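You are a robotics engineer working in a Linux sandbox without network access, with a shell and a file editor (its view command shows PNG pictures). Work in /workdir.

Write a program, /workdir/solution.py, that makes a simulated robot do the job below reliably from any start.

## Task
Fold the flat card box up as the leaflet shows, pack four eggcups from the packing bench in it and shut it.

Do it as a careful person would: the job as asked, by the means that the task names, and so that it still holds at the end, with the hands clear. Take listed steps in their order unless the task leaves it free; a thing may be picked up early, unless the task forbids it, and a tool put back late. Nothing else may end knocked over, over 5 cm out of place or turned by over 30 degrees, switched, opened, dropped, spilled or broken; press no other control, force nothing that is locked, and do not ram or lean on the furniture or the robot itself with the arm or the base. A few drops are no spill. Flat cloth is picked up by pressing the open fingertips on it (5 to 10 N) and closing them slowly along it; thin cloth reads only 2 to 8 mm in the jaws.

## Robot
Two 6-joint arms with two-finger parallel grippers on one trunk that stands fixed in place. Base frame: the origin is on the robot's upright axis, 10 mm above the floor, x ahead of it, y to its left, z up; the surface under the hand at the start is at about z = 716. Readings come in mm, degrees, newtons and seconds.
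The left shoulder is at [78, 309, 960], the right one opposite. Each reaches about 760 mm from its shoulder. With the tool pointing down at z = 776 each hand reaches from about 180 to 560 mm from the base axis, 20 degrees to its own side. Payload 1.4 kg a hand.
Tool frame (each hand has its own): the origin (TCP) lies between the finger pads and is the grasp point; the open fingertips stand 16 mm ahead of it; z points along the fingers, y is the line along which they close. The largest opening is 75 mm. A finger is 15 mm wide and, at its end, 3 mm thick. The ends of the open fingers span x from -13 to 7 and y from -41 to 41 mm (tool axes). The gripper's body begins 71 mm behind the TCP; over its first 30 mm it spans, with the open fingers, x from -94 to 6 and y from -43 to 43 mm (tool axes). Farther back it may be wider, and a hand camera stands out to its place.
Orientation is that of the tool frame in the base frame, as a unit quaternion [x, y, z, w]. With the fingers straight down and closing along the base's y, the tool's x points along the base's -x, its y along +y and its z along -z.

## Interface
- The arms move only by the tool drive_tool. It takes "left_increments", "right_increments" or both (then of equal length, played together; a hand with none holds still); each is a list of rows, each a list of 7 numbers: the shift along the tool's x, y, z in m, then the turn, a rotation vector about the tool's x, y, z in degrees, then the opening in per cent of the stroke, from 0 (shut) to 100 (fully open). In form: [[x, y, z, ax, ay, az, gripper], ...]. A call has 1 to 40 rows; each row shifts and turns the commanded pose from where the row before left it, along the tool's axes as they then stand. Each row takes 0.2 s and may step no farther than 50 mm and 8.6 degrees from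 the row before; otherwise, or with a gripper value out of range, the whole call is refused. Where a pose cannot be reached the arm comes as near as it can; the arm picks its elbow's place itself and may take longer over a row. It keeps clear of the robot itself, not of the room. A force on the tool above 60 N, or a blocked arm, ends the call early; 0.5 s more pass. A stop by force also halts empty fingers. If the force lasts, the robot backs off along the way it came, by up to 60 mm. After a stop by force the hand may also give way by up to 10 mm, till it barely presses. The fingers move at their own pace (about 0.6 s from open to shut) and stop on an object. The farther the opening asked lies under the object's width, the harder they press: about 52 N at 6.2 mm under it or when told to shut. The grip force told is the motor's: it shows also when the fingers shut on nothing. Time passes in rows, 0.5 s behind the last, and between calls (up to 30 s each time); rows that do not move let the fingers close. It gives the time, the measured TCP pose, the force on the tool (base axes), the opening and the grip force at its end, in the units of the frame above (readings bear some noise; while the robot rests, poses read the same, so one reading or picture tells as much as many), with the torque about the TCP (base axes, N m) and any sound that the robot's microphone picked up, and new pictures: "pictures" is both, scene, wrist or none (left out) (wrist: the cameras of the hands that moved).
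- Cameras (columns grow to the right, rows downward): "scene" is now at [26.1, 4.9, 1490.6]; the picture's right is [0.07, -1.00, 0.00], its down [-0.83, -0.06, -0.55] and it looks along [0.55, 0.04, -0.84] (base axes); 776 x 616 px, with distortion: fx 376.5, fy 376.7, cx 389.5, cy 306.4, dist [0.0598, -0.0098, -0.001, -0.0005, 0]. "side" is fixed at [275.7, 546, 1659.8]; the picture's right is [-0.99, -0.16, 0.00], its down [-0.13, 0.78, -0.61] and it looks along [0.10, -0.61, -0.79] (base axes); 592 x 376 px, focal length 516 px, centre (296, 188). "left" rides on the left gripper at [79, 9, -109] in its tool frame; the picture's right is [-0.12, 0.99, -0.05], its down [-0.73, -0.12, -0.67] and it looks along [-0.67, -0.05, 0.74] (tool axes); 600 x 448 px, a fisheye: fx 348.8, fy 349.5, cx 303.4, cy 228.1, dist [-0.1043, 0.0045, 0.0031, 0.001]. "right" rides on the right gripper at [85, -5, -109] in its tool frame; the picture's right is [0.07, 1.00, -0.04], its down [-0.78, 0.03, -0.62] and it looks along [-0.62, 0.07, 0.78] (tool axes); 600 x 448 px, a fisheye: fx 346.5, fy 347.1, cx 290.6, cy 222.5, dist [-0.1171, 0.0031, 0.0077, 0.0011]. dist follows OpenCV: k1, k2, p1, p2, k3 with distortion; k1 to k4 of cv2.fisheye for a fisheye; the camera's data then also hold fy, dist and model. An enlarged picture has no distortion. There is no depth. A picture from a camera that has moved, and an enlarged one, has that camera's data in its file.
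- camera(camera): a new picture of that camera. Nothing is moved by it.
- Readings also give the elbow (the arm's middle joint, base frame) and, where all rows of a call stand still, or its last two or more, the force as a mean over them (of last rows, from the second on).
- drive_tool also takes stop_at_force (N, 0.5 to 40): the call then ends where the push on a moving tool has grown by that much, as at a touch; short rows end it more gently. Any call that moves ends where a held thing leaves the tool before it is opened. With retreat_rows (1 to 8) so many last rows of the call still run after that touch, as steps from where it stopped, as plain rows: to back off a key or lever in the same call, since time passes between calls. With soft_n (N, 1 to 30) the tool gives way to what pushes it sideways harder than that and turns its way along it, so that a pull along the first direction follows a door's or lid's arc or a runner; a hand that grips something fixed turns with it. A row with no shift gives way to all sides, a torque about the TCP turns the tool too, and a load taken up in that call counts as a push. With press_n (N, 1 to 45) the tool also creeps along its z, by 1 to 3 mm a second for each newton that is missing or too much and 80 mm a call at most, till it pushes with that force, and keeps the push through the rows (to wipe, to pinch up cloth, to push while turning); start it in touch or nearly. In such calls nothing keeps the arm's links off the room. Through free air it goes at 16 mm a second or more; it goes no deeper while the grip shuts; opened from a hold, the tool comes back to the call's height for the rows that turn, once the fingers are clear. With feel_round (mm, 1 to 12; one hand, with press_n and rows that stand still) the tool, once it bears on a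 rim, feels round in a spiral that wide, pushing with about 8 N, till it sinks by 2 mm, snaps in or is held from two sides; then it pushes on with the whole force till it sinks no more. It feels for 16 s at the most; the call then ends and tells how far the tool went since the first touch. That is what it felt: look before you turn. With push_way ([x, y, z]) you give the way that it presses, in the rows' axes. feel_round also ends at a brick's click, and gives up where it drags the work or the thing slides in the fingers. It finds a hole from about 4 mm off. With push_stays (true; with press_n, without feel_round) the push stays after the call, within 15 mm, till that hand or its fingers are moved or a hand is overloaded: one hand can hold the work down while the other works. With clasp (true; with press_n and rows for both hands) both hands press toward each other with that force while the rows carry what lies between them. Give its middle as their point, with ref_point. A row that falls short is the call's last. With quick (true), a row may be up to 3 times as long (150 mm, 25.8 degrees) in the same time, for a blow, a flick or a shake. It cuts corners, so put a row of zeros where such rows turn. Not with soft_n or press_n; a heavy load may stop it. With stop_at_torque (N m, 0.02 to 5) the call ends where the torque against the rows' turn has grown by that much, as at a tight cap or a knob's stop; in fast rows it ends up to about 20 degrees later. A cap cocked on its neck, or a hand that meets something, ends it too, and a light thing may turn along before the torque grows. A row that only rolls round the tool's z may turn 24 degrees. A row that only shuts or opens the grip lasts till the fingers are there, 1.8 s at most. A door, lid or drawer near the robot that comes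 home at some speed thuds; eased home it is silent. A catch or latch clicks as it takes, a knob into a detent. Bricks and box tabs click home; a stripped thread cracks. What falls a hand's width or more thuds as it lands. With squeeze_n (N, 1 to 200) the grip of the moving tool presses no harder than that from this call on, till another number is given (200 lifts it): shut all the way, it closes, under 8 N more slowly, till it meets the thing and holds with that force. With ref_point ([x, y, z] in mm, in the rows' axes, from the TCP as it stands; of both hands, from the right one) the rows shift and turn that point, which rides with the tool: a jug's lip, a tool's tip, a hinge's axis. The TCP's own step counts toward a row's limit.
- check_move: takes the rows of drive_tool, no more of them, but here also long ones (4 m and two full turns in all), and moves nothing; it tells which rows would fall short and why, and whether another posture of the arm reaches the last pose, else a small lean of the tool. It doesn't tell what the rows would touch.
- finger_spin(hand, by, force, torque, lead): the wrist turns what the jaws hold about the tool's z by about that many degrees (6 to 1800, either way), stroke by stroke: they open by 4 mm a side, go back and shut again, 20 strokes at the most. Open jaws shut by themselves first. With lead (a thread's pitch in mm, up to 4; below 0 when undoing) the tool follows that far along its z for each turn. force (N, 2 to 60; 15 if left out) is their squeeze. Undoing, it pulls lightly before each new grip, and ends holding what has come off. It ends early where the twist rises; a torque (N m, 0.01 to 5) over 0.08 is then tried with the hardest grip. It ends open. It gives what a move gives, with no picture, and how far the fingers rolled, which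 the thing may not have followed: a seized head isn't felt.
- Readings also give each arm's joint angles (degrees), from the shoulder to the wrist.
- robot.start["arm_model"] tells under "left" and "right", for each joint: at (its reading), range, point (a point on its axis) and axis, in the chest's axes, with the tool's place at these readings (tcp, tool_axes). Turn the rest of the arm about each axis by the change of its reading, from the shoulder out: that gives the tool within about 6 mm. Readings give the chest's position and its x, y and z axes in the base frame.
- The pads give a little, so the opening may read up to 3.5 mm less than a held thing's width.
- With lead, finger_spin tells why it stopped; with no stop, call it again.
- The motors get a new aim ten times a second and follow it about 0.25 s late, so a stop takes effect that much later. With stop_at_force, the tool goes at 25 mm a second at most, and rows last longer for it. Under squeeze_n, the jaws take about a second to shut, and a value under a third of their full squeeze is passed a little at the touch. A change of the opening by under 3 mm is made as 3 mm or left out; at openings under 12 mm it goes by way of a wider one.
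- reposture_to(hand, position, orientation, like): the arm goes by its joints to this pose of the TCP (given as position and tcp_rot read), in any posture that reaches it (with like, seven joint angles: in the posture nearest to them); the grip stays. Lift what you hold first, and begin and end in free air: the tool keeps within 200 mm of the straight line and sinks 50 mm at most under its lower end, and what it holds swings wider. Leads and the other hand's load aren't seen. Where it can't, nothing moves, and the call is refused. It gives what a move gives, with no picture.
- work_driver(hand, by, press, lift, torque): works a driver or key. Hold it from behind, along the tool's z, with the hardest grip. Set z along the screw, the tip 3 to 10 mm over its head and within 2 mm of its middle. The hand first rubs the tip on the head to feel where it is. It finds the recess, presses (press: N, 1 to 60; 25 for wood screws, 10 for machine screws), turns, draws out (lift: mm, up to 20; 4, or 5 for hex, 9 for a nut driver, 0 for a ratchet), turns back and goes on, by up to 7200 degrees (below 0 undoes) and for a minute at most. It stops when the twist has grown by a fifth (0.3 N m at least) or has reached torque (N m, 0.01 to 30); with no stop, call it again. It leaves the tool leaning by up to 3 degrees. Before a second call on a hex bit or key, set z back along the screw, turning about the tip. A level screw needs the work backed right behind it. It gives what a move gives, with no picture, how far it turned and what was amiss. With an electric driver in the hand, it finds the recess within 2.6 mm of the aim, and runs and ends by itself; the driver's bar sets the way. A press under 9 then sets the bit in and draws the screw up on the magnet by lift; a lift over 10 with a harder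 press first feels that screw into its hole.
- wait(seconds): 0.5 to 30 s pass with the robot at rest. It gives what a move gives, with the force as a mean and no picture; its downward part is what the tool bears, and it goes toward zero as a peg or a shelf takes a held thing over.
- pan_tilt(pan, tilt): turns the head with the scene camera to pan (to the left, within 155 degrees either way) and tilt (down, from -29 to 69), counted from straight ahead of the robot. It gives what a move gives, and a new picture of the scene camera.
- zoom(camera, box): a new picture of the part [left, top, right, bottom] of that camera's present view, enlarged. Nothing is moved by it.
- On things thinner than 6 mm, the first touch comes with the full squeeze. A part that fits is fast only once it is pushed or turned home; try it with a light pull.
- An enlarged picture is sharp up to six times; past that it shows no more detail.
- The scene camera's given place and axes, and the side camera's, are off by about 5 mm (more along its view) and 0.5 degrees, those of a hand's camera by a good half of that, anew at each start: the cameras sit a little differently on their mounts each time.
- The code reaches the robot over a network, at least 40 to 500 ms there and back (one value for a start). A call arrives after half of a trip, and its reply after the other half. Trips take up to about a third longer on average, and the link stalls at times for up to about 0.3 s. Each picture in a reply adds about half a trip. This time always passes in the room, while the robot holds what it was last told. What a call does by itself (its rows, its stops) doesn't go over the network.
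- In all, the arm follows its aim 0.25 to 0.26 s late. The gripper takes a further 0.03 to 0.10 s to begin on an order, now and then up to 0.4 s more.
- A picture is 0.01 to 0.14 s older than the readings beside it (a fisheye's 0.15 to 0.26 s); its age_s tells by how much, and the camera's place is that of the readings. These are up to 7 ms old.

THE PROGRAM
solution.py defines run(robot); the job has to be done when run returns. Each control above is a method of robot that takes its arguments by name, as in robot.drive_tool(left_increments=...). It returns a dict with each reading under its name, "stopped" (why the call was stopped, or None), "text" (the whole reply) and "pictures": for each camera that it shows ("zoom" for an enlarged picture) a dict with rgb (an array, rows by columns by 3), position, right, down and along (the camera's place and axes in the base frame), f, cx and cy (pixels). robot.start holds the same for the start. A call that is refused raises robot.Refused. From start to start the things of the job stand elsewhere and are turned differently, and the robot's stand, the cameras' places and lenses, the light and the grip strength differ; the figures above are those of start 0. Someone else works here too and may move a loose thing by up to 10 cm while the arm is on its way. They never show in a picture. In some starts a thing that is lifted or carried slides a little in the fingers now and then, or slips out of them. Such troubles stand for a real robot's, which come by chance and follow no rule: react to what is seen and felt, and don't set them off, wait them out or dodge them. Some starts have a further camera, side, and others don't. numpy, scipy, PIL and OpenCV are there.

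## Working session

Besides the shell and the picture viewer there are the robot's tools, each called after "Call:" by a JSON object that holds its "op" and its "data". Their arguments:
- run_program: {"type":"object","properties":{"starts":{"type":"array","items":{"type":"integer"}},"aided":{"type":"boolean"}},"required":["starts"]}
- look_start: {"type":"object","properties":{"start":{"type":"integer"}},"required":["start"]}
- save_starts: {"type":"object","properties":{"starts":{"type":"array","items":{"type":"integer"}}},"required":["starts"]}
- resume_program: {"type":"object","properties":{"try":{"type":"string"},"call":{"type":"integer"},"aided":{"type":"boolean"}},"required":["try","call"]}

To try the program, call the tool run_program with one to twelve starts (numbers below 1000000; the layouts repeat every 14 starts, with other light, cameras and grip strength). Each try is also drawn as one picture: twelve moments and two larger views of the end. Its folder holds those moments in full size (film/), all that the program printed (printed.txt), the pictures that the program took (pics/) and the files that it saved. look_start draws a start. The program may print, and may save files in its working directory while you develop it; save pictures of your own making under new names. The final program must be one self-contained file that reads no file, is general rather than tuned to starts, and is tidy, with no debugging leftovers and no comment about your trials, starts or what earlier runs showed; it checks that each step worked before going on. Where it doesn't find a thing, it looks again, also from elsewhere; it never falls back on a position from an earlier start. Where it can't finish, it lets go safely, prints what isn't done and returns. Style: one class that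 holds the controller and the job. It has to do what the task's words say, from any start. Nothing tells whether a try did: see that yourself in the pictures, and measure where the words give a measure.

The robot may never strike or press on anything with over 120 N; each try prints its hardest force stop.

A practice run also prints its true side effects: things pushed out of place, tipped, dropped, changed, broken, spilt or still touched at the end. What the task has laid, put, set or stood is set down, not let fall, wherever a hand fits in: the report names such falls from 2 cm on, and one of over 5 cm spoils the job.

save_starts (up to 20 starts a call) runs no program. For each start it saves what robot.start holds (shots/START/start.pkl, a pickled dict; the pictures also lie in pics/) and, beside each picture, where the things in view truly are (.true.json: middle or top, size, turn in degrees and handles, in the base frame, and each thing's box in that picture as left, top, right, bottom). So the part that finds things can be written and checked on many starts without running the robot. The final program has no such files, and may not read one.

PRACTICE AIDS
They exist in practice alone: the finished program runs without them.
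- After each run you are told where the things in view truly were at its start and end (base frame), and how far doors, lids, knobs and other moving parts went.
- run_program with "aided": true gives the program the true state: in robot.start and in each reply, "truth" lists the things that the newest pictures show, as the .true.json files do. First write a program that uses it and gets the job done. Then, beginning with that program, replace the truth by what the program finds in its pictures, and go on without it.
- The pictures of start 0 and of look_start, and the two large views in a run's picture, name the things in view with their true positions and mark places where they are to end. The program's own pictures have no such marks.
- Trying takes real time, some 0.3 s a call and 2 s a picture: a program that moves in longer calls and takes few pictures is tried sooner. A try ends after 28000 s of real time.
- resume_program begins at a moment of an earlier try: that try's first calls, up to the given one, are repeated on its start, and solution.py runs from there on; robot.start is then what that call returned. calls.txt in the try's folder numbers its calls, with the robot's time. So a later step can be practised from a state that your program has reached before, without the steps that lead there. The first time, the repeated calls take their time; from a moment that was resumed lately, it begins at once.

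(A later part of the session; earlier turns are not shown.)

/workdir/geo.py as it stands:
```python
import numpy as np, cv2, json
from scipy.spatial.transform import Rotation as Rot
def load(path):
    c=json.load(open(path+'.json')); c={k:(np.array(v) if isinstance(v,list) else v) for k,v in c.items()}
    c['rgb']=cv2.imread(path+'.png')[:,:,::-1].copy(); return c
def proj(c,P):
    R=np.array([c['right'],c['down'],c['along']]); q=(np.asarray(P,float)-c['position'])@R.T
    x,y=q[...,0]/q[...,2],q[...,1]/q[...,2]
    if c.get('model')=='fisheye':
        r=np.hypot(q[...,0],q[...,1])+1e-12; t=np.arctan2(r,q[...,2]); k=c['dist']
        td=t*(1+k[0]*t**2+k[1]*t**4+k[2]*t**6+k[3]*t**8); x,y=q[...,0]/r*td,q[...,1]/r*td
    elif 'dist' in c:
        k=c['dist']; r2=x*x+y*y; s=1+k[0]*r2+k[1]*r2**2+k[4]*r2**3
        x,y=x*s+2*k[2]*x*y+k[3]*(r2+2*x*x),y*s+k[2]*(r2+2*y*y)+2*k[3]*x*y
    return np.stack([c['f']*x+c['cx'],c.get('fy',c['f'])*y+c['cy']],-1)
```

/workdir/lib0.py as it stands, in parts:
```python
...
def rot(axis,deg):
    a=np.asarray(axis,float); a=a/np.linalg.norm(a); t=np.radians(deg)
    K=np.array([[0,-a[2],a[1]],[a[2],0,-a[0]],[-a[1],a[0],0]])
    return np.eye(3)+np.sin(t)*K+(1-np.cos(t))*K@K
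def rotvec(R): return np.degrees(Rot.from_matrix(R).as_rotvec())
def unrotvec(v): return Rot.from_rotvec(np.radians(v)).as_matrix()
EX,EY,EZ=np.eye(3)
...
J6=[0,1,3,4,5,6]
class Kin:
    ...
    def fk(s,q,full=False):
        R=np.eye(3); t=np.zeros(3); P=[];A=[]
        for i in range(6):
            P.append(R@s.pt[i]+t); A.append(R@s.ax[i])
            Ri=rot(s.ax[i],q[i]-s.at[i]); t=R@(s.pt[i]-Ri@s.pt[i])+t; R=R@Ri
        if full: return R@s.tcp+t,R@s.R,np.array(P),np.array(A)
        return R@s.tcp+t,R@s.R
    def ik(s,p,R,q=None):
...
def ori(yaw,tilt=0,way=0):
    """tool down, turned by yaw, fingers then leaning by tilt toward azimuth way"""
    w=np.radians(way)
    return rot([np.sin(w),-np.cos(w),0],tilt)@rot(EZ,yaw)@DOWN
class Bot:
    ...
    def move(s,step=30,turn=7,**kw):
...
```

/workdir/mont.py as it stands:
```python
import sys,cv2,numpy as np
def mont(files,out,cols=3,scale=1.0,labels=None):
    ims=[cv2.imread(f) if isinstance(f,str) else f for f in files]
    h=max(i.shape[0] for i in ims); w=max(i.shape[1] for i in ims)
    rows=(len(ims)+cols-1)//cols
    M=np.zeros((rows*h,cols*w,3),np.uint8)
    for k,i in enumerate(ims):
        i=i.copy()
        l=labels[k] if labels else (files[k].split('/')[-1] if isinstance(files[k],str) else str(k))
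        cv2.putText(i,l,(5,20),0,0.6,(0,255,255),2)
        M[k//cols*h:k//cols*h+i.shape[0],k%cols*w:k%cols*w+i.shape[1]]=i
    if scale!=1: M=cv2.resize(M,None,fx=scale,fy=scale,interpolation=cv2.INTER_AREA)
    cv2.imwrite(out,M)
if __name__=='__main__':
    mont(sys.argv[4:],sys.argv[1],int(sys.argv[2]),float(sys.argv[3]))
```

```bash
cd /workdir; python3 -c "
import pickle
L=pickle.load(open('runs/004_start4/log.pkl','rb'))
print(L[27]['text']); print([k for k in L[27]]); print([t['name'] for t in L[27]['truth']]);print([t['name'] for t in L[1]['truth']]);print([t['name'] for t in L[2]['truth']])
"; cat runs/004*/printed.txt; python3 mont.py tmp/a.png 3 1 runs/004_start4/pics/0{05,06,09,11,28,29}_{right,left}.png 2>/dev/null || python3 mont.py tmp/a.png 3 1 $(ls runs/004_start4/pics/0{05,06,09,11,29,30}_*.png)
```

```text
t: 91.7
left_position: [295.6, -114.4, 812.8]
left_tcp_rot: [0.405, 0.913, -0.03, -0.041]
left_contact_force: [-1.8, 2.6, 0.8]
left_wrist_torque: [0.0, -0.06, -0.03]
left_opening: 75.0
left_grasp_force: 0.0
left_joint angles: [57.6, 77.6, 0.0, 18.6, 85.8, 84.6, 9.7]
left_elbow: [209.0, 64.9, 1017.0]
left hand out of reach, approached as far as the arm can: row 5 (row 5: joint 4 at its end (1 is at the shoulder); short by 5.0 mm and 3.0 degrees)
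right_position: [62.1, -597.8, 1002.0]
right_tcp_rot: [0.704, 0.71, -0.004, 0.001]
right_contact_force: [0.4, 2.1, -1.8]
right_wrist_torque: [-0.06, 0.04, 0.06]
right_opening: 75.0
right_grasp_force: 0.0
right_joint angles: [-89.5, 15.2, 0.0, 82.2, 82.2, 90.3, 0.0]
right_elbow: [61.1, -389.0, 1214.8]
left joints allow a turn about the tool's z of: [130.0, -110.0]
chest position: [0.1, 0.1, 960.0]
chest axes: [[1.0, 0.0, 0.0], [0.0, 1.0, 0.0], [0.0, 0.0, 1.0]]
head pan, tilt: [-20.1, 60.1]
['stopped', 'text', 't', 'left_position', 'left_tcp_rot', 'left_contact_force', 'left_wrist_torque', 'left_opening', 'left_grasp_force', 'left_joint angles', 'left_elbow', 'left hand out of reach, approached as far as the arm can', 'right_position', 'right_tcp_rot', 'right_contact_force', 'right_wrist_torque', 'right_opening', 'right_grasp_force', 'right_joint angles', 'right_elbow', "left joints allow a turn about the tool's z of", 'chest position', 'chest axes', 'head pan, tilt', 'truth', 'pictures', 'cmd']
['flat card box', 'eggcup', 'flat card box inside', 'eggcup', 'eggcup', 'eggcup', 'flat card box right side', 'flat card box right front ear', 'flat card box front wall', 'flat card box wall top', 'flat card box right back ear', 'flat card box back wall', 'flat card box inner wall', 'flat card box left side', 'flat card box left front ear', 'flat card box left back ear']
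['flat card box', 'eggcup', 'flat card box inside', 'eggcup', 'eggcup', 'eggcup', 'folded green t-shirt', 'folded green t-shirt', 'flat card box lid flap', 'flat card box right lid wing', 'flat card box lid']
['flat card box', 'eggcup', 'flat card box inside', 'eggcup', 'eggcup', 'eggcup', 'folded green t-shirt', 'folded green t-shirt', 'flat card box lid flap', 'flat card box right lid wing', 'flat card box lid']ls: cannot access 'runs/004_start4/pics/006_*.png': No such file or directory
ls: cannot access 'runs/004_start4/pics/009_*.png': No such file or directory
ls: cannot access 'runs/004_start4/pics/029_*.png': No such file or directory
```

View /workdir/tmp/a.png

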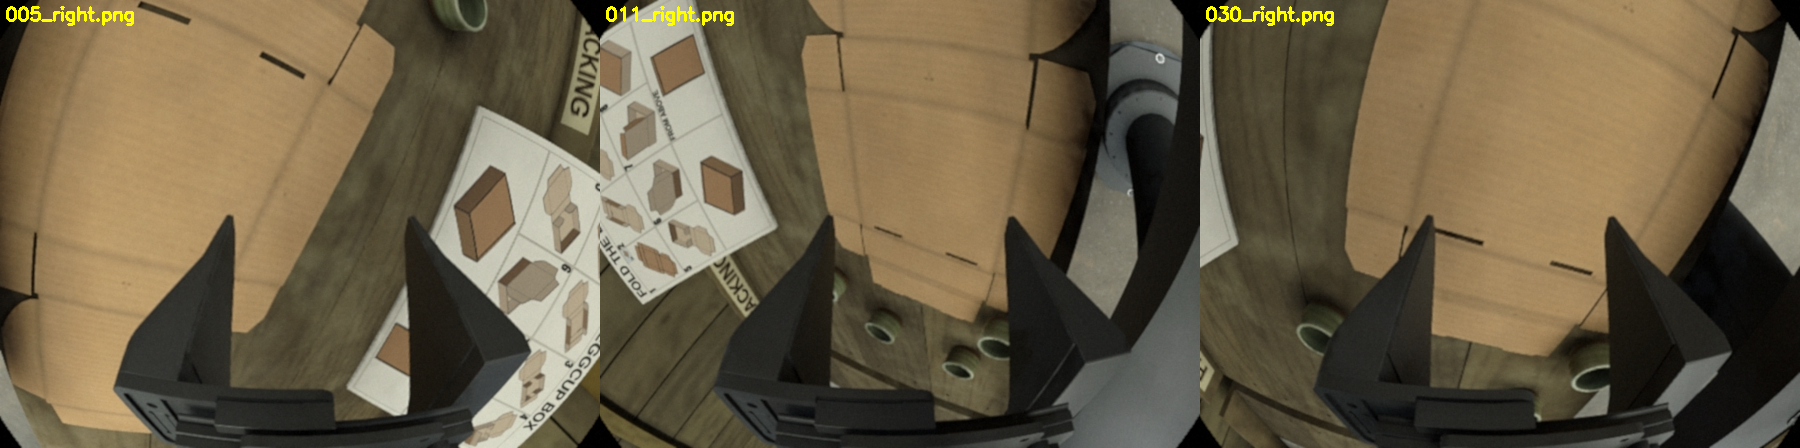

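```bash
cd /workdir; cat > flat.py <<'E'
from lib0 import *
from geo import proj
from scipy.ndimage import map_coordinates
HALF=[(0,191.3),(27.5,191.3),(29,194),(59.5,194),(61,191.3),(75.3,191.3),(78.5,144),(78.5,137.5),(82,137.5),(82,84),(83.7,84),(83.7,141),(119.5,141),(129.7,121.5),(129.7,83),(131.7,83),(131.7,-83),(129.7,-83),(129.7,-121.5),(119.5,-141),(83.7,-141),(83.7,-84),(81,-84),(81,-137),(76.7,-137),(76.7,-143),(86,-145.5),(94,-151),(103,-161),(118.5,-189),(118.5,-273),(76.7,-290),(76.7,-297.5),(71.5,-297.5),(60,-339),(0,-339)]
OUT=HALF+[(-x,y) for x,y in HALF[-2:0:-1]]
SLOT=[(26.5,76.5),(62.3,76.5),(62.3,81.3),(26.5,81.3)]
def samples(step=5):
    P=[];N=[];I=[];k=0
    for poly in (OUT,SLOT,[(-x,y) for x,y in SLOT[::-1]]):
        for a,b in zip(poly,poly[1:]+poly[:1]):
            a,b=np.array(a),np.array(b);L=np.linalg.norm(b-a);k+=1
            if L<8: continue
            d=(b-a)/L; n=np.array([-d[1],d[0]])
            for t in np.linspace(3,L-3,max(1,int(L/step))): P.append([*(a+d*t),0]);N.append([*n,0]);I.append(k)
    return np.array(P),np.array(N),np.array(I)
def moved(c,x):
    R=unrotvec(x[3:]); d=dict(c); d['position']=c['position']+x[:3]
    for k in('right','down','along'): d[k]=R@c[k]
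    return d
def fit(c,Rb,tb,x0=None,ranges=(30,20,12,8,5,3,3),mask=None,thick=3):
    P,N,I=samples(); P=P@Rb.T+tb; N=N@Rb.T
    im=cv2.GaussianBlur(c['rgb'].astype(np.float32),(0,0),0.8)
    g=im[...,0]; chroma=(im[...,0]-im[...,2])/(im[...,0]+im[...,2]+10)
    x=np.zeros(6) if x0 is None else x0.copy(); H,W=g.shape
    for r in ranges:
        cc=moved(c,x); Q=P.copy(); Q[:,2]-=thick*(np.sum((cc['position']-P)*N,1)>0)
        u=proj(cc,Q); t=proj(cc,Q+np.cross(EZ,N))-u; n=np.stack([t[:,1],-t[:,0]],1); n/=np.linalg.norm(n,axis=1)[:,None]
        s=np.sum((proj(cc,Q+N)-u)*n,1); n*=np.sign(s)[:,None]
        d=np.arange(-r-3,r+3.01,.25); U=u[:,None]+d[None,:,None]*n[:,None]
        v=map_coordinates(g,[U[...,1],U[...,0]],order=1,cval=np.nan); ch=map_coordinates(chroma,[U[...,1],U[...,0]],order=1)
        sc=(v[:,9:-15]-v[:,15:-9])*(ch[:,:-24]>0.17)*(v[:,:-24]>np.percentile(g,85)*.6); sc=np.nan_to_num(sc)
        k=sc.argmax(1); m=u+d[12:-12][k][:,None]*n
        ok=(sc.max(1)>15)&(k>0)&(k<sc.shape[1]-1)&(np.hypot(u[:,0]-c['cx'],u[:,1]-c['cy'])<(300 if c.get('model')=='fisheye' else 1e5))&((Q-cc['position'])@cc['along']>20)
        if mask is not None: ok&=map_coordinates(mask,[m[:,1],m[:,0]],order=0)==0
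        f=lambda x: np.r_[np.sum((proj(moved(c,x),Q[ok])-m[ok])*n[ok],1),x[:3]/30,x[3:]/10]
        res=least_squares(f,x,loss='cauchy',f_scale=max(.5,r/6)); x=res.x
    e=res.fun[:-6]; C=np.linalg.inv(res.jac.T@res.jac)
    return x,dict(e=e,m=m[ok],u=u,I=I[ok],s=np.abs(s[ok]),sd=np.sqrt(np.diag(C))*.7,C=C,face=(Q[:,2]<P[:,2])[ok])
def fingermask(c):
    im=cv2.GaussianBlur(c['rgb'].astype(np.float32),(0,0),1.5)
    m=((im[...,0]-im[...,2]<6)&(im[...,0]<90)).astype(np.uint8); m[:180]=0
    return cv2.dilate(cv2.morphologyEx(m,cv2.MORPH_OPEN,np.ones((5,5))),np.ones((19,19)))
def boxpose(truth):
    T={t['name'][14:]:t for t in truth if t['name'].startswith('flat')}
    M={'right side':(-107,0),'left side':(107,0),'front wall':(0,112.3),'back wall':(0,-112.3),'inner wall':(0,170.2),'left front ear':(107,112.8),'right front ear':(-107,112.8),'left back ear':(107,-112),'right back ear':(-107,-112),'wall top':(0,141),'':(0,0)}
    A=np.array([M[k] for k in M if k in T]);B=np.array([T[k]['centre'][:2] for k in M if k in T])
    a=A-A.mean(0);b=B-B.mean(0); th=np.degrees(np.arctan2(np.sum(a[:,0]*b[:,1]-a[:,1]*b[:,0]),np.sum(a*b)))
    R=rot(EZ,th); z=(T['']['centre'][2]+1.5+T['']['foot_top_z'][0]+3+T['']['foot_top_z'][1])/3
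    return R,np.r_[B.mean(0)-R[:2,:2]@A.mean(0),z]
E
cat > a1.py <<'E'
from flat import *
from mont import mont
import sys
L=pickle.load(open(sys.argv[1]+'/log.pkl','rb')); Rb,tb=boxpose(L[0]['truth']); print(rotvec(Rb),tb)
ims=[];D=[];res={}
x,o=fit(L[2]['pictures']['zoom'],Rb,tb); print('scene',x,o['sd'],np.median(np.abs(o['e'])))
for r in L[3:]:
    h=r['cmd'][0]; c=r['pictures'][h]; mk=fingermask(c)
    best=None
    for a in (-3,0,3):
        q1=r[h+'_joint angles'][0]*(1 if h=='right' else -1)
        x,o=fit(c,Rb,tb,np.r_[0,0,0,rot(EZ,q1)@EY*a],mask=mk); n=np.sum(np.abs(o['e'])<1)
        if best is None or n>best[0]: best=(n,x,o)
    n,x,o=best
    p=np.array(r[h+'_position']); dp=x[:3]+c['position']+unrotvec(x[3:])@(p-c['position'])-p
    Z=rot(EZ,q1).T
    print(h[0],np.array(r[h+'_joint angles'])[J6].round(),'dp',Z@dp,'dr',Z@x[3:],n,len(o['e']),'%.1f %.1f'%(o['sd'][:3].max(),o['sd'][3:].max()))
    D.append((h,{k:v for k,v in r.items() if k.startswith(h)},c['position'],x,o['C'],n/len(o['e'])))
    for i,e,s,f in zip(o['I'],o['e'],o['s'],o['face']): res.setdefault((i,f),[]).append(-e/s)
    im=c['rgb'][...,::-1].copy()
    for m,e in zip(o['m'],o['e']): cv2.circle(im,tuple(np.int32(m.round())),1,(0,255,0) if abs(e)<1 else (0,0,255),-1)
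    ims.append(im)
mont(ims[1::8],'tmp/a.png',3,.8)
pickle.dump((L[0]['arm_model'],L[0]['chest position'],D),open(sys.argv[1]+'/cal.pkl','wb'))
if len(sys.argv)>2: print({(int(k[0]),int(k[1])):round(float(np.median(v)),1) for k,v in sorted(res.items()) if len(v)>20})
E
time python3 a1.py runs/004_start4 1
```

```text
[ 0.   0.  -8.9] [ 351.2 -161.   719.8]
scene [ -8.9  -2.6 -13.8  -0.   -0.9  -0.2] [1.4 2.1 1.5 0.1 0.1 0.1] 0.25337739463788195
r [ 12.  12. 132.  11.  82.  80.] dp [ 2.4 -3.1 -5.2] dr [-0.1 -0.3 -3.1] 145 154 0.7 0.2
r [ 10.  13. 123.  50.  74.  25.] dp [ 3.7 -1.  -7.7] dr [-1.5 -0.4 -2.9] 223 248 0.7 0.1
r [  9.  14. 120.  46.  69. -57.] dp [-2.7  2.  -3.3] dr [-0.9  0.9 -2.6] 181 235 0.6 0.1
r [ 13.  13. 116.  42.  75.  -8.] dp [ 0.8  0.7 -4.6] dr [-0.5  0.4 -3.1] 192 236 1.1 0.1
r [ 34. -29. 157.  24. 102. -53.] dp [-0.6 -0.6 -5.7] dr [ 0.6 -0.7 -2.9] 187 222 0.7 0.1
r [ 33.  -4. 145.  26. 116. -23.] dp [ 1.3 -0.3 -6.6] dr [-0.4 -2.1 -2.5] 180 204 1.4 0.3
r [ 6. 34. 98. 52. 67. 73.] dp [ 2.  -2.8 -7.2] dr [-1.3  0.7 -2.5] 211 246 0.8 0.1
r [  6.  15. 113.  42.  97.  60.] dp [ 2.6 -2.8 -4. ] dr [-0.2 -1.1 -2.9] 162 174 0.9 0.2
r [  8.  14. 127.  30.  92.  86.] dp [ 3.1 -7.3 -4.7] dr [-0.5 -0.6 -3.2] 131 155 0.8 0.1
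r [  5.  32. 104.  39.  83.  72.] dp [ 1.4 -2.2 -3.7] dr [-0.9 -0.4 -2.9] 123 146 0.7 0.2
r [ 13.  11. 132.  15.  93.  14.] dp [ 4.2 -1.8 -4.2] dr [ 0.6 -0.4 -3.1] 156 165 0.8 0.2
r [ 16.   0. 144.  26.  86.  27.] dp [ 3.5 -2.5 -6. ] dr [-0.7 -0.7 -3.1] 217 270 0.7 0.1
r [ 31.  35. 102.  41.  97.   5.] dp [ 0.9 -3.  -4.5] dr [-0.8 -0.9 -3. ] 173 182 0.6 0.1
r [ 53.  34. 104.  40. 108. -39.] dp [-3.9 -2.3 -5.2] dr [-1.1 -0.7 -2.9] 137 142 1.3 0.3
r [ 26.  35.  97.  45.  88. -61.] dp [-4.2  0.8 -3.8] dr [-1.   0.1 -3. ] 130 151 0.9 0.2
r [ 33.  14. 130.  38.  77. -65.] dp [-3.7 -3.  -2.9] dr [-1.4  0.8 -2.8] 125 159 0.7 0.1
r [ 47.  16. 140.   4. 117.   9.] dp [ 0.9 -3.8 -3.3] dr [-0.4 -1.7 -2.7] 163 198 0.9 0.1
r [ 32.  30. 107.  42.  91. -70.] dp [-4.9 -0.9 -4.8] dr [-0.7 -0.3 -2.5] 129 150 0.7 0.2
r [ 12. -15. 152.  20.  75.  10.] dp [ 2.4  1.2 -4.7] dr [ 0.1  0.1 -2.9] 193 252 0.7 0.1
r [ 24.   0. 134.  46.  84. -15.] dp [ 1.2  0.2 -5.8] dr [-1.2 -0.4 -3.2] 164 199 0.8 0.2
r [ 50.  19. 128.  32.  99. -30.] dp [-3.8 -3.3 -4.2] dr [-1.  -0.7 -3. ] 163 180 0.9 0.1
r [ 15.  12. 137.  35.  75. -17.] dp [ 1.9  1.1 -4.1] dr [-1.3  0.3 -2.6] 115 148 0.7 0.1
l [64. 73. 30. 71. 84. 16.] dp [13.2 -9.   1.3] dr [-0.4 -3.3  1.9] 132 157 0.7 0.1
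l [ 58.  65.  47.  69.  89. -20.] dp [  7.1 -13.1  -2.5] dr [-1.1 -2.9  1.5] 129 139 0.6 0.2
l [58. 78. 19. 86. 85. 10.] dp [14.2 -8.4 -4.1] dr [-0.5 -2.9  1.5] 182 205 0.5 0.1
l [ 58.  59.  64.  25. 108.   7.] dp [  4.4 -10.9   3.4] dr [-1.2 -3.2  1. ] 196 201 0.4 0.1
l [  56.   60.   56.   48.   92. -117.] dp [  0.8 -15.5   1.4] dr [-0.6 -2.4  1.4] 260 282 0.5 0.1
l [ 60.  43.  82.  28.  86. -34.] dp [  5.4 -12.1   4.2] dr [-1.  -2.3  1.4] 174 191 0.7 0.1
l [57. 58. 57. 30. 83. 52.] dp [ 2.6 -8.1  3.8] dr [-0.9 -2.7  0.7] 150 163 1.1 0.2
l [ 65.  40.  84.  35.  98. -73.] dp [  5.7 -15.2   1.3] dr [-0.8 -2.6  1.5] 201 239 0.8 0.2
l [ 67.  47.  73.  30.  86. -28.] dp [  7.5 -12.2   2.8] dr [-0.8 -2.4  1.3] 149 170 0.8 0.1
l [ 64.  45.  82.  27.  92. -10.] dp [  7.5 -13.9   3.4] dr [-1.1 -2.6  1. ] 159 179 0.7 0.1
l [46. 61. 50. 52. 74. 51.] dp [ 2.6 -7.5  2.1] dr [-0.5 -2.8  1.3] 196 211 0.6 0.1
l [ 66.  44.  80.  36.  85. -95.] dp [  4.6 -13.4   2.1] dr [-0.7 -2.1  1.6] 172 209 0.6 0.1
l [ 46.  73.  20.  79.  62. -42.] dp [ 7.8 -7.9  0. ] dr [-0.6 -2.1  1. ] 188 222 0.8 0.2
l [ 64.  61.  58.  53.  77. -38.] dp [  8.2 -12.8   0. ] dr [-0.4 -2.   1.6] 101 120 0.8 0.1
l [ 58.  78.  19.  75.  72. -19.] dp [14.7 -8.6  3. ] dr [-0.7 -3.   1.1] 115 121 1.0 0.2
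l [ 55.  54.  73.  51.  84. -27.] dp [  7.8 -12.7  -0. ] dr [-1.2 -2.6  1.7] 146 165 0.5 0.2
l [  67.   40.  105.    7.  101. -118.] dp [  2.5 -14.3   2.3] dr [-0.7 -2.7  1.4] 217 253 0.6 0.1
l [  70.   37.  111.    2.   97. -101.] dp [  4.2 -13.3   3.7] dr [-0.7 -2.4  1.3] 173 200 0.7 0.1
l [ 66.  36. 114.   4.  96. -85.] dp [  5.9 -16.3   3.6] dr [-0.8 -2.5  1.2] 167 204 0.6 0.2
l [ 58.  76.  20.  79.  96. -46.] dp [ 15.  -14.8  -0.4] dr [-0.9 -3.9  0.8] 129 165 0.9 0.2
l [  68.   52.   97.   -7.  116. -117.] dp [  0.9 -13.9   1.3] dr [-0.9 -2.9  1. ] 243 278 0.5 0.1
l [ 47.  54.  60.  61.  72. -51.] dp [  4.3 -12.1   1.2] dr [-0.3 -2.4  1.6] 193 245 0.5 0.1
{(1, 0): 0.0, (3, 0): 0.4, (5, 0): 0.2, (6, 0): -0.0, (9, 0): -0.0, (11, 1): -2.0, (12, 0): 0.4, (13, 0): 0.3, (14, 0): 0.0, (16, 0): -0.0, (18, 0): -0.0, (19, 0): -0.1, (20, 0): -0.0, (20, 1): -0.0, (21, 1): -2.6, (23, 0): -0.4, (26, 1): -2.3, (27, 1): -1.8, (28, 0): -0.3, (28, 1): -1.1, (29, 0): 0.3, (29, 1): -0.0, (30, 0): 0.3, (31, 0): 1.0, (34, 0): -0.1, (35, 0): 0.0, (36, 0): -0.0, (37, 0): -0.4, (40, 0): 0.1, (41, 1): -0.2, (43, 1): -1.4, (44, 1): -1.2, (45, 1): -1.9, (48, 0): -0.4, (48, 1): -0.6, (50, 0): -0.3, (50, 1): -0.7, (51, 0): -0.4, (55, 0): -0.1, (55, 1): -0.1, (57, 0): -0.0, (57, 1): 0.2, (58, 0): 0.2, (59, 0): 0.2, (60, 0): -1.3, (60, 1): -1.3, (62, 0): 0.0, (62, 1): -0.6, (65, 0): -0.2, (65, 1): -0.4, (66, 0): -0.0, (68, 0): 0.1, (70, 0): -0.0, (71, 0): -0.2, (71, 1): -0.2, (73, 0): 0.0, (73, 1): -0.8, (75, 0): 0.0, (75, 1): -0.4, (77, 0): -0.3, (77, 1): -0.4}
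real	0m12.137s
user	0m11.486s
sys	0m0.262s
```

View /workdir/tmp/a.png

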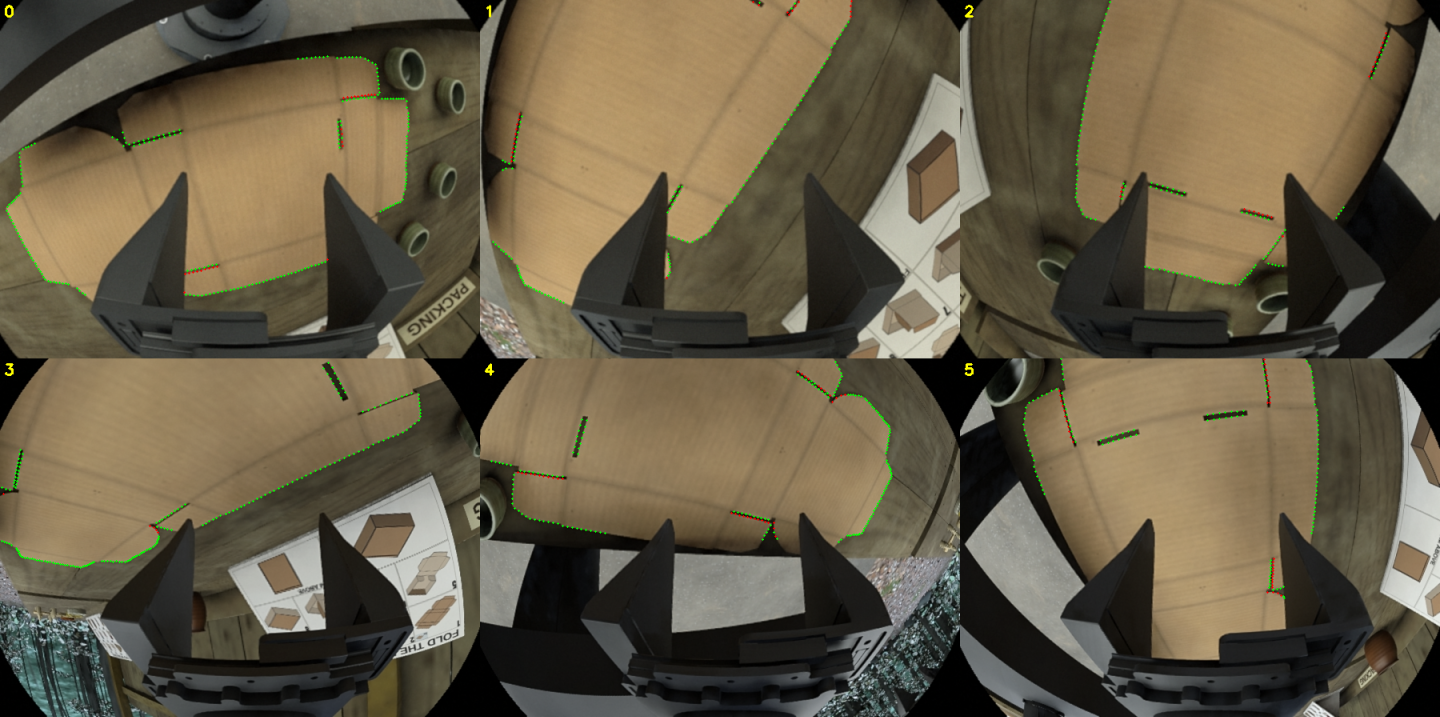

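```bash
cd /workdir; sed -i 's/Q\[:,2\]-=thick\*(np.sum((cc\[.position.\]-P)\*N,1)>0)/Q[:,2]-=thick*(np.sum((cc["position"]-P)*N,1)>0)*~np.isin(I,(9,11,21,23,48,50,60,62,71,73,75,77))/' flat.py; for t in 3 0; do sed -i "s/mask=None,thick=[0-9.]*/mask=None,thick=$t/" flat.py; python3 a1.py runs/004_start4 1 > tmp/o.txt; awk '/^[rl] /{a+=$(NF-3);b+=$(NF-2)}END{print a,b}' tmp/o.txt; done; tail -1 tmp/o.txt
cat > a2.py <<'E'
from lib0 import *
import sys
def grav(k,q):
    p,R,P,A=k.fk(q,True); com=[(P[1]+P[2])/2,(P[2]+P[3])/2,(P[3]+P[5])/2,P[5]+R[:,2]*20]; m=[1.4,1.0,0.8,0.7]; first=[1,2,3,5]
    return np.array([sum(np.dot(np.cross(c-P[j],[0,0,-9.81*mm]),A[j])/1000 for c,mm,f in zip(com,m,first) if f>=j) for j in range(6)])
for run in sys.argv[1:]:
  am,ch,D=pickle.load(open(run+'/cal.pkl','rb'))
  for h in('right','left'):
    k=Kin(am[h],np.array(ch)); rows=[];Y=[];W=[];TT=[]
    for hh,r,cp,x,C,fr in D:
        if hh!=h or fr<.7: continue
        q=np.array(r[h+'_joint angles'])[J6]; p,R,P,A=k.fk(q,True)
        J=np.r_[np.radians(np.cross(A,cp-P)).T,A.T]
        tau=np.cross(A,p-P)@r[h+'_contact_force']/1000+A@r[h+'_wrist_torque']
        g=grav(k,q); M=np.zeros((6,6));M[:3,:3]=R;M[3:,3:]=R
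        B=np.zeros((6,3));B[:3]=np.eye(3)
        rows.append(dict(off=J[:,:5],cam=M,grav=(J*g)[:,1:4],back=(J*np.sign(tau))[:,[0,4,5]],back2=(J*np.sign(tau))[:,[1,2,3]],gs=(J*np.tanh(g/.03))[:,[4]],base=B))
        Y.append(x); W.append(np.linalg.cholesky(np.linalg.inv(C*.5+np.diag([.3**2]*3+[.1**2]*3))).T)
        T=np.eye(6); d=p-cp; T[:3,3:]=np.radians(np.cross(np.eye(3),d).T); TT.append(T)
    for keys in (['off'],['off','cam'],['off','cam','grav'],['off','cam','grav','gs'],['off','cam','grav','gs','base'],['off','cam','grav','back','gs'],['off','cam','grav','back','gs','back2']):
        Am=[np.hstack([r[k_] for k_ in keys]) for r in rows]
        AA=np.vstack([w@a for w,a in zip(W,Am)]); yy=np.concatenate([w@y for w,y in zip(W,Y)])
        s=np.linalg.solve(AA.T@AA+np.eye(AA.shape[1])*.1,AA.T@yy)
        e=np.array([T@(y-a@s) for y,a,T in zip(Y,Am,TT)])
        np.set_printoptions(precision=2); print(h,keys,'rms',np.sqrt((e**2).mean(0)),'\n     ',s)
E
python3 a2.py runs/004_start4
```

```text
8342 8734
8529 8732
{(1, 0): 0.0, (3, 0): 0.3, (5, 0): 0.3, (6, 0): -0.0, (9, 0): -0.2, (11, 0): -0.8, (12, 0): 0.6, (13, 0): 0.3, (14, 0): 0.0, (16, 0): -0.0, (18, 0): -0.0, (19, 0): -0.0, (20, 0): -0.0, (21, 0): -0.3, (23, 0): -0.5, (26, 0): 0.3, (27, 0): -0.0, (28, 0): -0.3, (29, 0): 0.3, (30, 0): 0.1, (31, 0): 1.0, (34, 0): -0.0, (35, 0): 0.1, (36, 0): 0.0, (37, 0): -0.4, (40, 0): 0.5, (41, 0): -0.0, (43, 0): -0.0, (44, 0): 0.2, (45, 0): 0.4, (48, 0): -0.2, (50, 0): -0.2, (51, 0): -0.0, (55, 0): -0.2, (57, 0): -0.0, (58, 0): 0.0, (59, 0): 0.3, (60, 0): -0.4, (62, 0): -0.0, (65, 0): -0.3, (66, 0): -0.0, (68, 0): 0.0, (70, 0): -0.0, (71, 0): 0.1, (73, 0): 0.4, (75, 0): 0.4, (77, 0): 0.0}
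right ['off'] rms [3.34 5.2  1.61 1.21 0.93 1.49] 
      [-1.51  0.47  0.51 -1.13 -0.47]
right ['off', 'cam'] rms [1.3  1.22 0.81 0.23 0.23 0.2 ] 
      [-0.05 -0.43  0.75 -0.65  1.15 -2.24  7.16  4.48 -0.17  0.05  2.91]
right ['off', 'cam', 'grav'] rms [1.08 1.25 0.9  0.22 0.2  0.2 ] 
      [-0.04 -1.18  0.7  -0.43  1.19 -2.33  7.15  5.93 -0.23  0.09  2.93  0.07 -0.    0.65]
right ['off', 'cam', 'grav', 'gs'] rms [1.07 1.24 0.85 0.2  0.23 0.2 ] 
      [-0.05 -1.36  0.75 -0.3   1.18 -2.34  7.13  6.57 -0.24  0.11  2.92  0.08 -0.02  0.79  0.11]
right ['off', 'cam', 'grav', 'gs', 'base'] rms [0.83 0.8  0.79 0.2  0.27 0.19] 
      [ 0.41 -2.76  1.79 -0.28  1.19 -2.97  8.34  3.61 -0.2   0.08  3.35  0.15 -0.05  0.85  0.05  4.89 -1.04 -3.99]
right ['off', 'cam', 'grav', 'back', 'gs'] rms [1.04 1.19 0.85 0.19 0.23 0.2 ] 
      [-0.05 -1.34  0.74 -0.33  1.2  -2.36  7.13  6.42 -0.24  0.12  2.91  0.08 -0.02  0.76  0.    0.1   0.03  0.14]
right ['off', 'cam', 'grav', 'back', 'gs', 'back2'] rms [1.05 1.2  0.82 0.19 0.22 0.2 ] 
      [-0.04 -1.34  0.76 -0.31  1.22 -2.38  7.08  6.49 -0.27  0.11  2.92  0.08 -0.02  0.73  0.    0.1   0.03  0.13 -0.04  0.08 -0.1 ]
left ['off'] rms [3.71 3.89 1.58 0.43 0.42 2.31] 
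      [ 0.65 -1.21  2.39 -3.62 -1.12]
left ['off', 'cam'] rms [2.19 2.15 1.27 0.53 0.58 0.3 ] 
      [ 1.15 -0.39  1.68 -3.55 -0.03 -3.02 -3.42 -3.28  0.19 -0.32 -2.59]
left ['off', 'cam', 'grav'] rms [2.17 1.97 1.29 0.45 0.59 0.29] 
      [ 1.13  0.28 -0.04 -3.72  0.   -3.14 -3.66 -2.94  0.23 -0.32 -2.59 -0.07  0.37  0.33]
left ['off', 'cam', 'grav', 'gs'] rms [2.17 1.97 1.29 0.45 0.59 0.29] 
      [ 1.13  0.25 -0.03 -3.72  0.   -3.14 -3.66 -2.88  0.23 -0.32 -2.59 -0.06  0.37  0.34  0.01]
left ['off', 'cam', 'grav', 'gs', 'base'] rms [1.75 1.33 1.21 0.29 0.25 0.24] 
      [ -0.61  -0.78   0.48  -3.52  -0.47  -3.61  -0.68  -2.56   0.23   0.06  -0.95  -0.04   0.27   0.5    0.19 -14.18  -6.55  -5.4 ]
left ['off', 'cam', 'grav', 'back', 'gs'] rms [2.14 1.98 1.28 0.46 0.6  0.28] 
      [ 1.13  0.32 -0.24 -3.67  0.04 -3.17 -3.67 -3.04  0.24 -0.35 -2.54 -0.06  0.4   0.3   0.    0.07 -0.12 -0.02]
left ['off', 'cam', 'grav', 'back', 'gs', 'back2'] rms [2.09 1.95 1.35 0.44 0.61 0.27] 
      [ 1.11  0.82 -0.45 -3.57 -0.02 -3.12 -3.89 -3.86  0.13 -0.34 -2.55 -0.09  0.41  0.05  0.01  0.07 -0.09 -0.06 -0.02  0.17 -0.3 ]
```

```bash
cd /workdir; cat > e2.py <<'E'
def zoom_at(robot,c,P,half):
    u=proj(c,P); return robot.zoom(camera='scene',box=[int(u[0]-half*1.26),int(u[1]-half),int(u[0]+half*1.26),int(u[1]+half)])
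def run(robot):
    b=Bot(robot); log=[]
    b.move(left=[([150,560,1000],ori(70),100)])
    c=robot.pan_tilt(pan=-15,tilt=50)['pictures']['scene']
    p=np.array([450,-100,1050.]); v=p-[40,30,0]-c['position']; v/=np.linalg.norm(v)
    z=np.array([.5,.85,0]); z-=v*(z@v); z/=np.linalg.norm(z)
    R0=np.stack([v,np.cross(z,v),z],1)
    b.move(right=[(p,ori(30,70,30),100)])
    for a,g in((0,100),(0,0),(90,0),(90,100),(-90,0)):
        R=R0@rot(EZ,a); print(b.kin['right'].ik(p,R,b.q('right')))
        if a<0: b.move(right=[(p,R0,g)])
        r=b.move(right=[(p,R,g)]*4,pictures='wrist'); log.append((r,zoom_at(robot,c,p+R@[-10,0,-70],110)))
        if a==0: log[-1]+=(robot.zoom(camera='right',box=[200,150,440,330]),)
    pickle.dump(log,open('log.pkl','wb'))
E
(cat lib0.py; sed -n '/^def proj/,$p' geo.py; cat e2.py) > solution.py
```

```text
(no output)
```

Call:
{"op": "run_program", "data": {"starts": [4]}}

```text
start 4: the program ran to its end; ended at 28 s after 16 calls; force stops 0; side effects: none; picture: runs/005_start4/film.png
truly, at the start (base frame, mm): flat card box middle [351.0, -161.0, 718.0], turned 171.0 degrees; eggcup middle [532.0, 34.0, 735.0], turned -174.0 degrees; flat card box inside top [351.0, -163.0, 720.0], turned 171.0 degrees; eggcup middle [316.0, 134.0, 735.0], turned 69.0 degrees; eggcup middle [448.0, 103.0, 735.0], turned 138.0 degrees; eggcup middle [262.0, 31.0, 735.0], turned -32.0 degrees; flat card box right side middle [245.0, -144.0, 718.0], turned to -0.0 degrees (shut 90.0, open 0.0); flat card box inner wall middle [377.0, 7.0, 718.0], turned to -0.0 degrees (shut 90.0, open 0.0); flat card box wall top middle [373.0, -22.0, 718.0], turned to -0.0 degrees (shut 90.0, open 0.0); flat card box right back ear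 middle [228.0, -255.0, 718.0], turned to 0.0 degrees (shut 90.0, open 0.0); flat card box back wall middle [334.0, -272.0, 718.0], turned to -0.0 degrees (shut 90.0, open 0.0); flat card box right front ear middle [263.0, -33.0, 718.0], turned to -0.0 degrees (shut 90.0, open 0.0); flat card box front wall middle [369.0, -50.0, 718.0], turned to -0.0 degrees (shut 90.0, open 0.0); flat card box left side middle [457.0, -178.0, 718.0], turned to -0.0 degrees (shut 90.0, open 0.0); flat card box left back ear middle [440.0, -288.0, 718.0], turned to 0.0 degrees (shut 90.0, open 0.0); flat card box left front ear middle [474.0, -66.0, 718.0], turned to -0.0 degrees (shut 90.0, open 0.0)
truly, at the end (base frame, mm): flat card box middle [351.0, -161.0, 718.0], turned 171.0 degrees; eggcup middle [532.0, 34.0, 735.0], turned -174.0 degrees; flat card box inside top [351.0, -163.0, 720.0], turned 171.0 degrees; eggcup middle [316.0, 134.0, 735.0], turned 69.0 degrees; eggcup middle [448.0, 103.0, 735.0], turned 138.0 degrees; eggcup middle [262.0, 31.0, 735.0], turned -32.0 degrees; flat card box left front ear middle [474.0, -66.0, 718.0], turned to -0.0 degrees (shut 90.0, open 0.0); flat card box left side middle [457.0, -178.0, 718.0], turned to -0.0 degrees (shut 90.0, open 0.0); folded green t-shirt middle [267.0, 758.0, 746.0]; flat card box front wall middle [369.0, -50.0, 718.0], turned to -0.0 degrees (shut 90.0, open 0.0); flat card box wall top middle [373.0, -22.0, 718.0], turned to -0.0 degrees (shut 90.0, open 0.0); folded green t-shirt middle [271.0, 751.0, 726.0]; flat card box inner wall middle [377.0, 7.0, 718.0], turned to -0.0 degrees (shut 90.0, open 0.0); flat card box left back ear middle [440.0, -288.0, 718.0], turned to 0.0 degrees (shut 90.0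, open 0.0); flat card box right front ear middle [263.0, -33.0, 718.0], turned to -0.0 degrees (shut 90.0, open 0.0); flat card box back wall middle [334.0, -272.0, 718.0], turned to -0.0 degrees (shut 90.0, open 0.0)
truly, parts that move: flat card box right side turns from 90 (shut) to 0 (open) degrees: -0 at the start, -0 to -0 on the way, -0 at the end; flat card box inner wall turns from 90 (shut) to 0 (open) degrees: -0 at the start, -0 to -0 on the way, -0 at the end; flat card box wall top turns from 90 (shut) to 0 (open) degrees: -0 at the start, -0 to -0 on the way, -0 at the end; flat card box right back ear turns from 90 (shut) to 0 (open) degrees: 0 at the start, 0 to 0 on the way, 0 at the end; flat card box back wall turns from 90 (shut) to 0 (open) degrees: -0 at the start, -0 to -0 on the way, -0 at the end; flat card box right front ear turns from 90 (shut) to 0 (open) degrees: -0 at the start, -0 to -0 on the way, -0 at the end; flat card box front wall turns from 90 (shut) to 0 (open) degrees: -0 at the start, -0 to -0 on the way, -0 at the end; flat card box left side turns from 90 (shut) to 0 (open) degrees: -0 at the start, -0 to -0 on the way, -0 at the end
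(array([ 11.1,   5.8, 142.2, -70.2,  36.1, -30.8]), np.float64(0.00015204489525857064))
(array([ 11.1,   5.8, 142.2, -70.2,  36.1, -30.9]), np.float64(0.011217824780008651))
(array([  5.3,  16.9, 130.1, -71.3,  30.4,  61.6]), np.float64(0.004825781958770984))
(array([  5.3,  16.9, 130.1, -71.3,  30.4,  61.6]), np.float64(0.012104794673356387))
(array([  12.8,   19.9,  145.9,  -87.5,   37.7, -118. ]), np.float64(12.277009995857657))
```

```bash
cd /workdir; cat > a3.py <<'E'
from lib0 import *
from geo import proj
from mont import mont
L=pickle.load(open('runs/005_start4/log.pkl','rb')); ims=[]
for k,ax in((0,1),(1,1),(2,0),(4,0)):
    r,z=L[k][:2]; c=z['pictures']['zoom']; p=np.array(r['right_position']);R=Rot.from_quat(r['right_tcp_rot']).as_matrix(); s=2
    A,Z=np.meshgrid(np.arange(280*s)/s-140,np.arange(290*s)/s-250)
    P=p+A[...,None]*R[:,ax]+Z[...,None]*R[:,2]; uv=proj(c,P).astype(np.float32)
    im=cv2.remap(c['rgb'][:,:,::-1],uv[...,0],uv[...,1],cv2.INTER_CUBIC); im=(255*(im/255.)**.5).astype(np.uint8)
    for a in range(-120,140,40): cv2.line(im,((a+140)*s,565),((a+140)*s,580),(0,255,0)); cv2.putText(im,str(a),((a+140)*s,565),0,.4,(0,255,0))
    for a in range(-240,40,40): cv2.line(im,(0,(a+250)*s),(15,(a+250)*s),(0,255,0)); cv2.putText(im,str(a),(15,(a+250)*s),0,.4,(0,255,0))
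    ims.append(im)
ims+= [(255*(L[k][2]['pictures']['zoom']['rgb'][:,20:580,::-1]/255.)**.5).astype(np.uint8) for k in (0,1)]
print({k:v for k,v in L[0][2]['pictures']['zoom'].items() if k!='rgb'});print({k:v for k,v in L[0][0]['pictures']['right'].items() if k!='rgb'})
mont(ims,'tmp/a.png',3)
E
python3 a3.py
```

```text
{'position': array([ 466.5, -217.1,  981.4]), 'right': array([-0.7,  0.4, -0.7]), 'down': array([-0.8, -0.4,  0.5]), 'along': array([-0. ,  0.9,  0.5]), 'f': 774.5, 'cx': 240.6, 'cy': 265.8, 'age_s': 0.172}
{'position': array([ 466.5, -217.1,  981.4]), 'right': array([-0.7,  0.4, -0.7]), 'down': array([-0.8, -0.4,  0.5]), 'along': array([-0. ,  0.9,  0.5]), 'f': 342.9, 'cx': 298.8, 'cy': 227.3, 'fy': 343.5, 'dist': array([-0.1,  0. ,  0. ,  0. ]), 'model': 'fisheye', 'age_s': 0.169}
```

View /workdir/tmp/a.png

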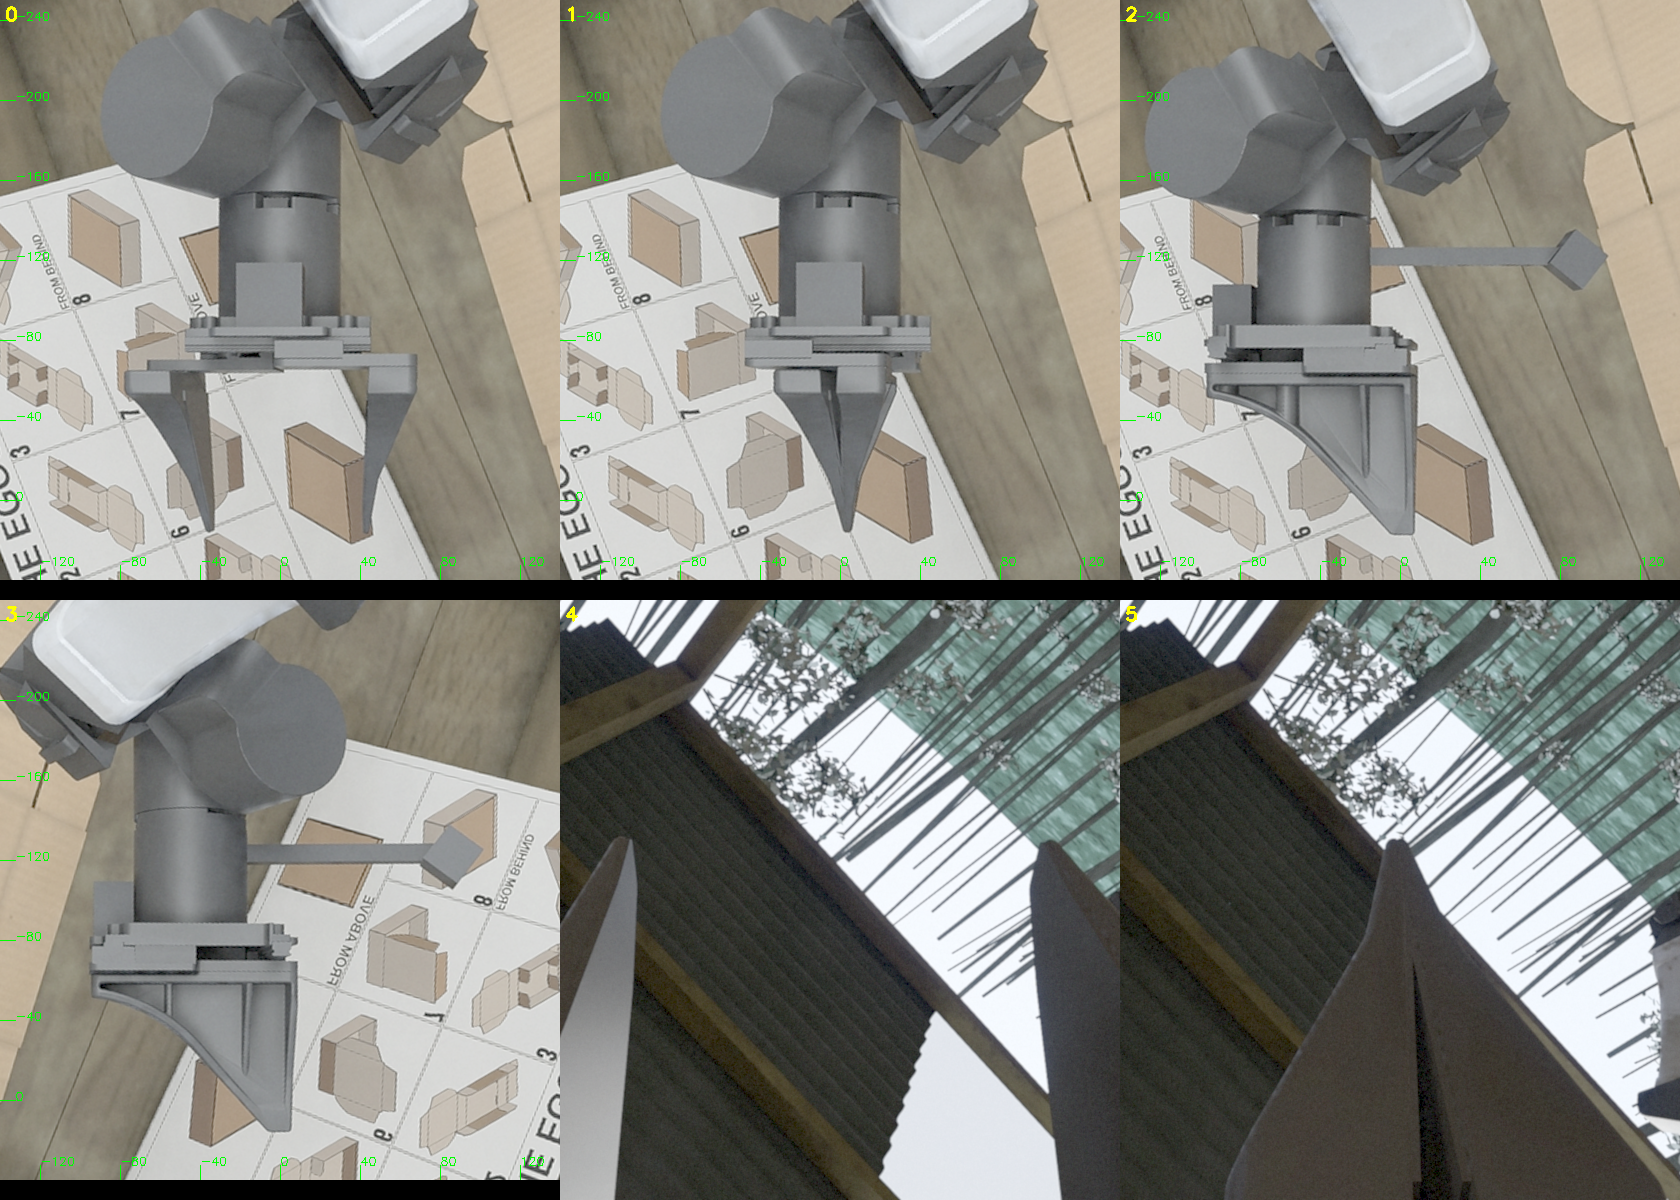

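```bash
cd /workdir
cat > e3.py <<'E'
def run(robot):
    b=Bot(robot); log=[]; h='right'
    b.move(left=[([150,560,1000],ori(70),100)])
    R=ori(60,10,40); p=np.array([400,-40,790.])
    def go(d,n=1,**k):
        nonlocal p
        W=[(p+np.array(d)*(i+1)/n,R,0) for i in range(n)]; p=p+d
        r=b.move(right=W,**k); r['cmd']=(p,R); log.append(r)
    go([0,0,0]); go([0,0,0]); go([0,0,0],10)
    for ax in np.eye(3):
        for s in (1,1,1,1,1,1,-1,-1,-1,-1,-1,-1): go(ax*2*s)
        for s in (1,-1): go(ax*30*s,10)
        for s in (1,-1): go(ax*30*s,1)
    go([0,0,-30],5)
    for i in range(14): go([0,0,-5],2)
    go([0,0,0],10)
    for i in range(14): go([0,0,5],2)
    pickle.dump((robot.start,log),open('log.pkl','wb'))
E
cat lib0.py e3.py > solution.py
cat > a4.py <<'E'
from lib0 import *
import glob
S,L=pickle.load(open(sorted(glob.glob('runs/*'))[-1]+'/log.pkl','rb')); h='right'; k=Kin(S['arm_model'][h],np.array(S['chest position']))
for r in L:
    p,R=r['cmd']; q=np.array(r[h+'_joint angles'])[J6]; qc,_=k.ik(p,R,q); pp,RR,P,A=k.fk(q,True)
    tau=np.cross(A,pp-P)@r[h+'_contact_force']/1000+A@r[h+'_wrist_torque']
    f=lambda v:' '.join('%.1f'%a for a in v)
    print('%d %d %d'%tuple(p),'|',f(r[h+'_position']-p),'|',f(q-qc),'|',f(tau),'|',f(r[h+'_contact_force']),r['stopped'] or '')
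E
```

```text
(no output)
```

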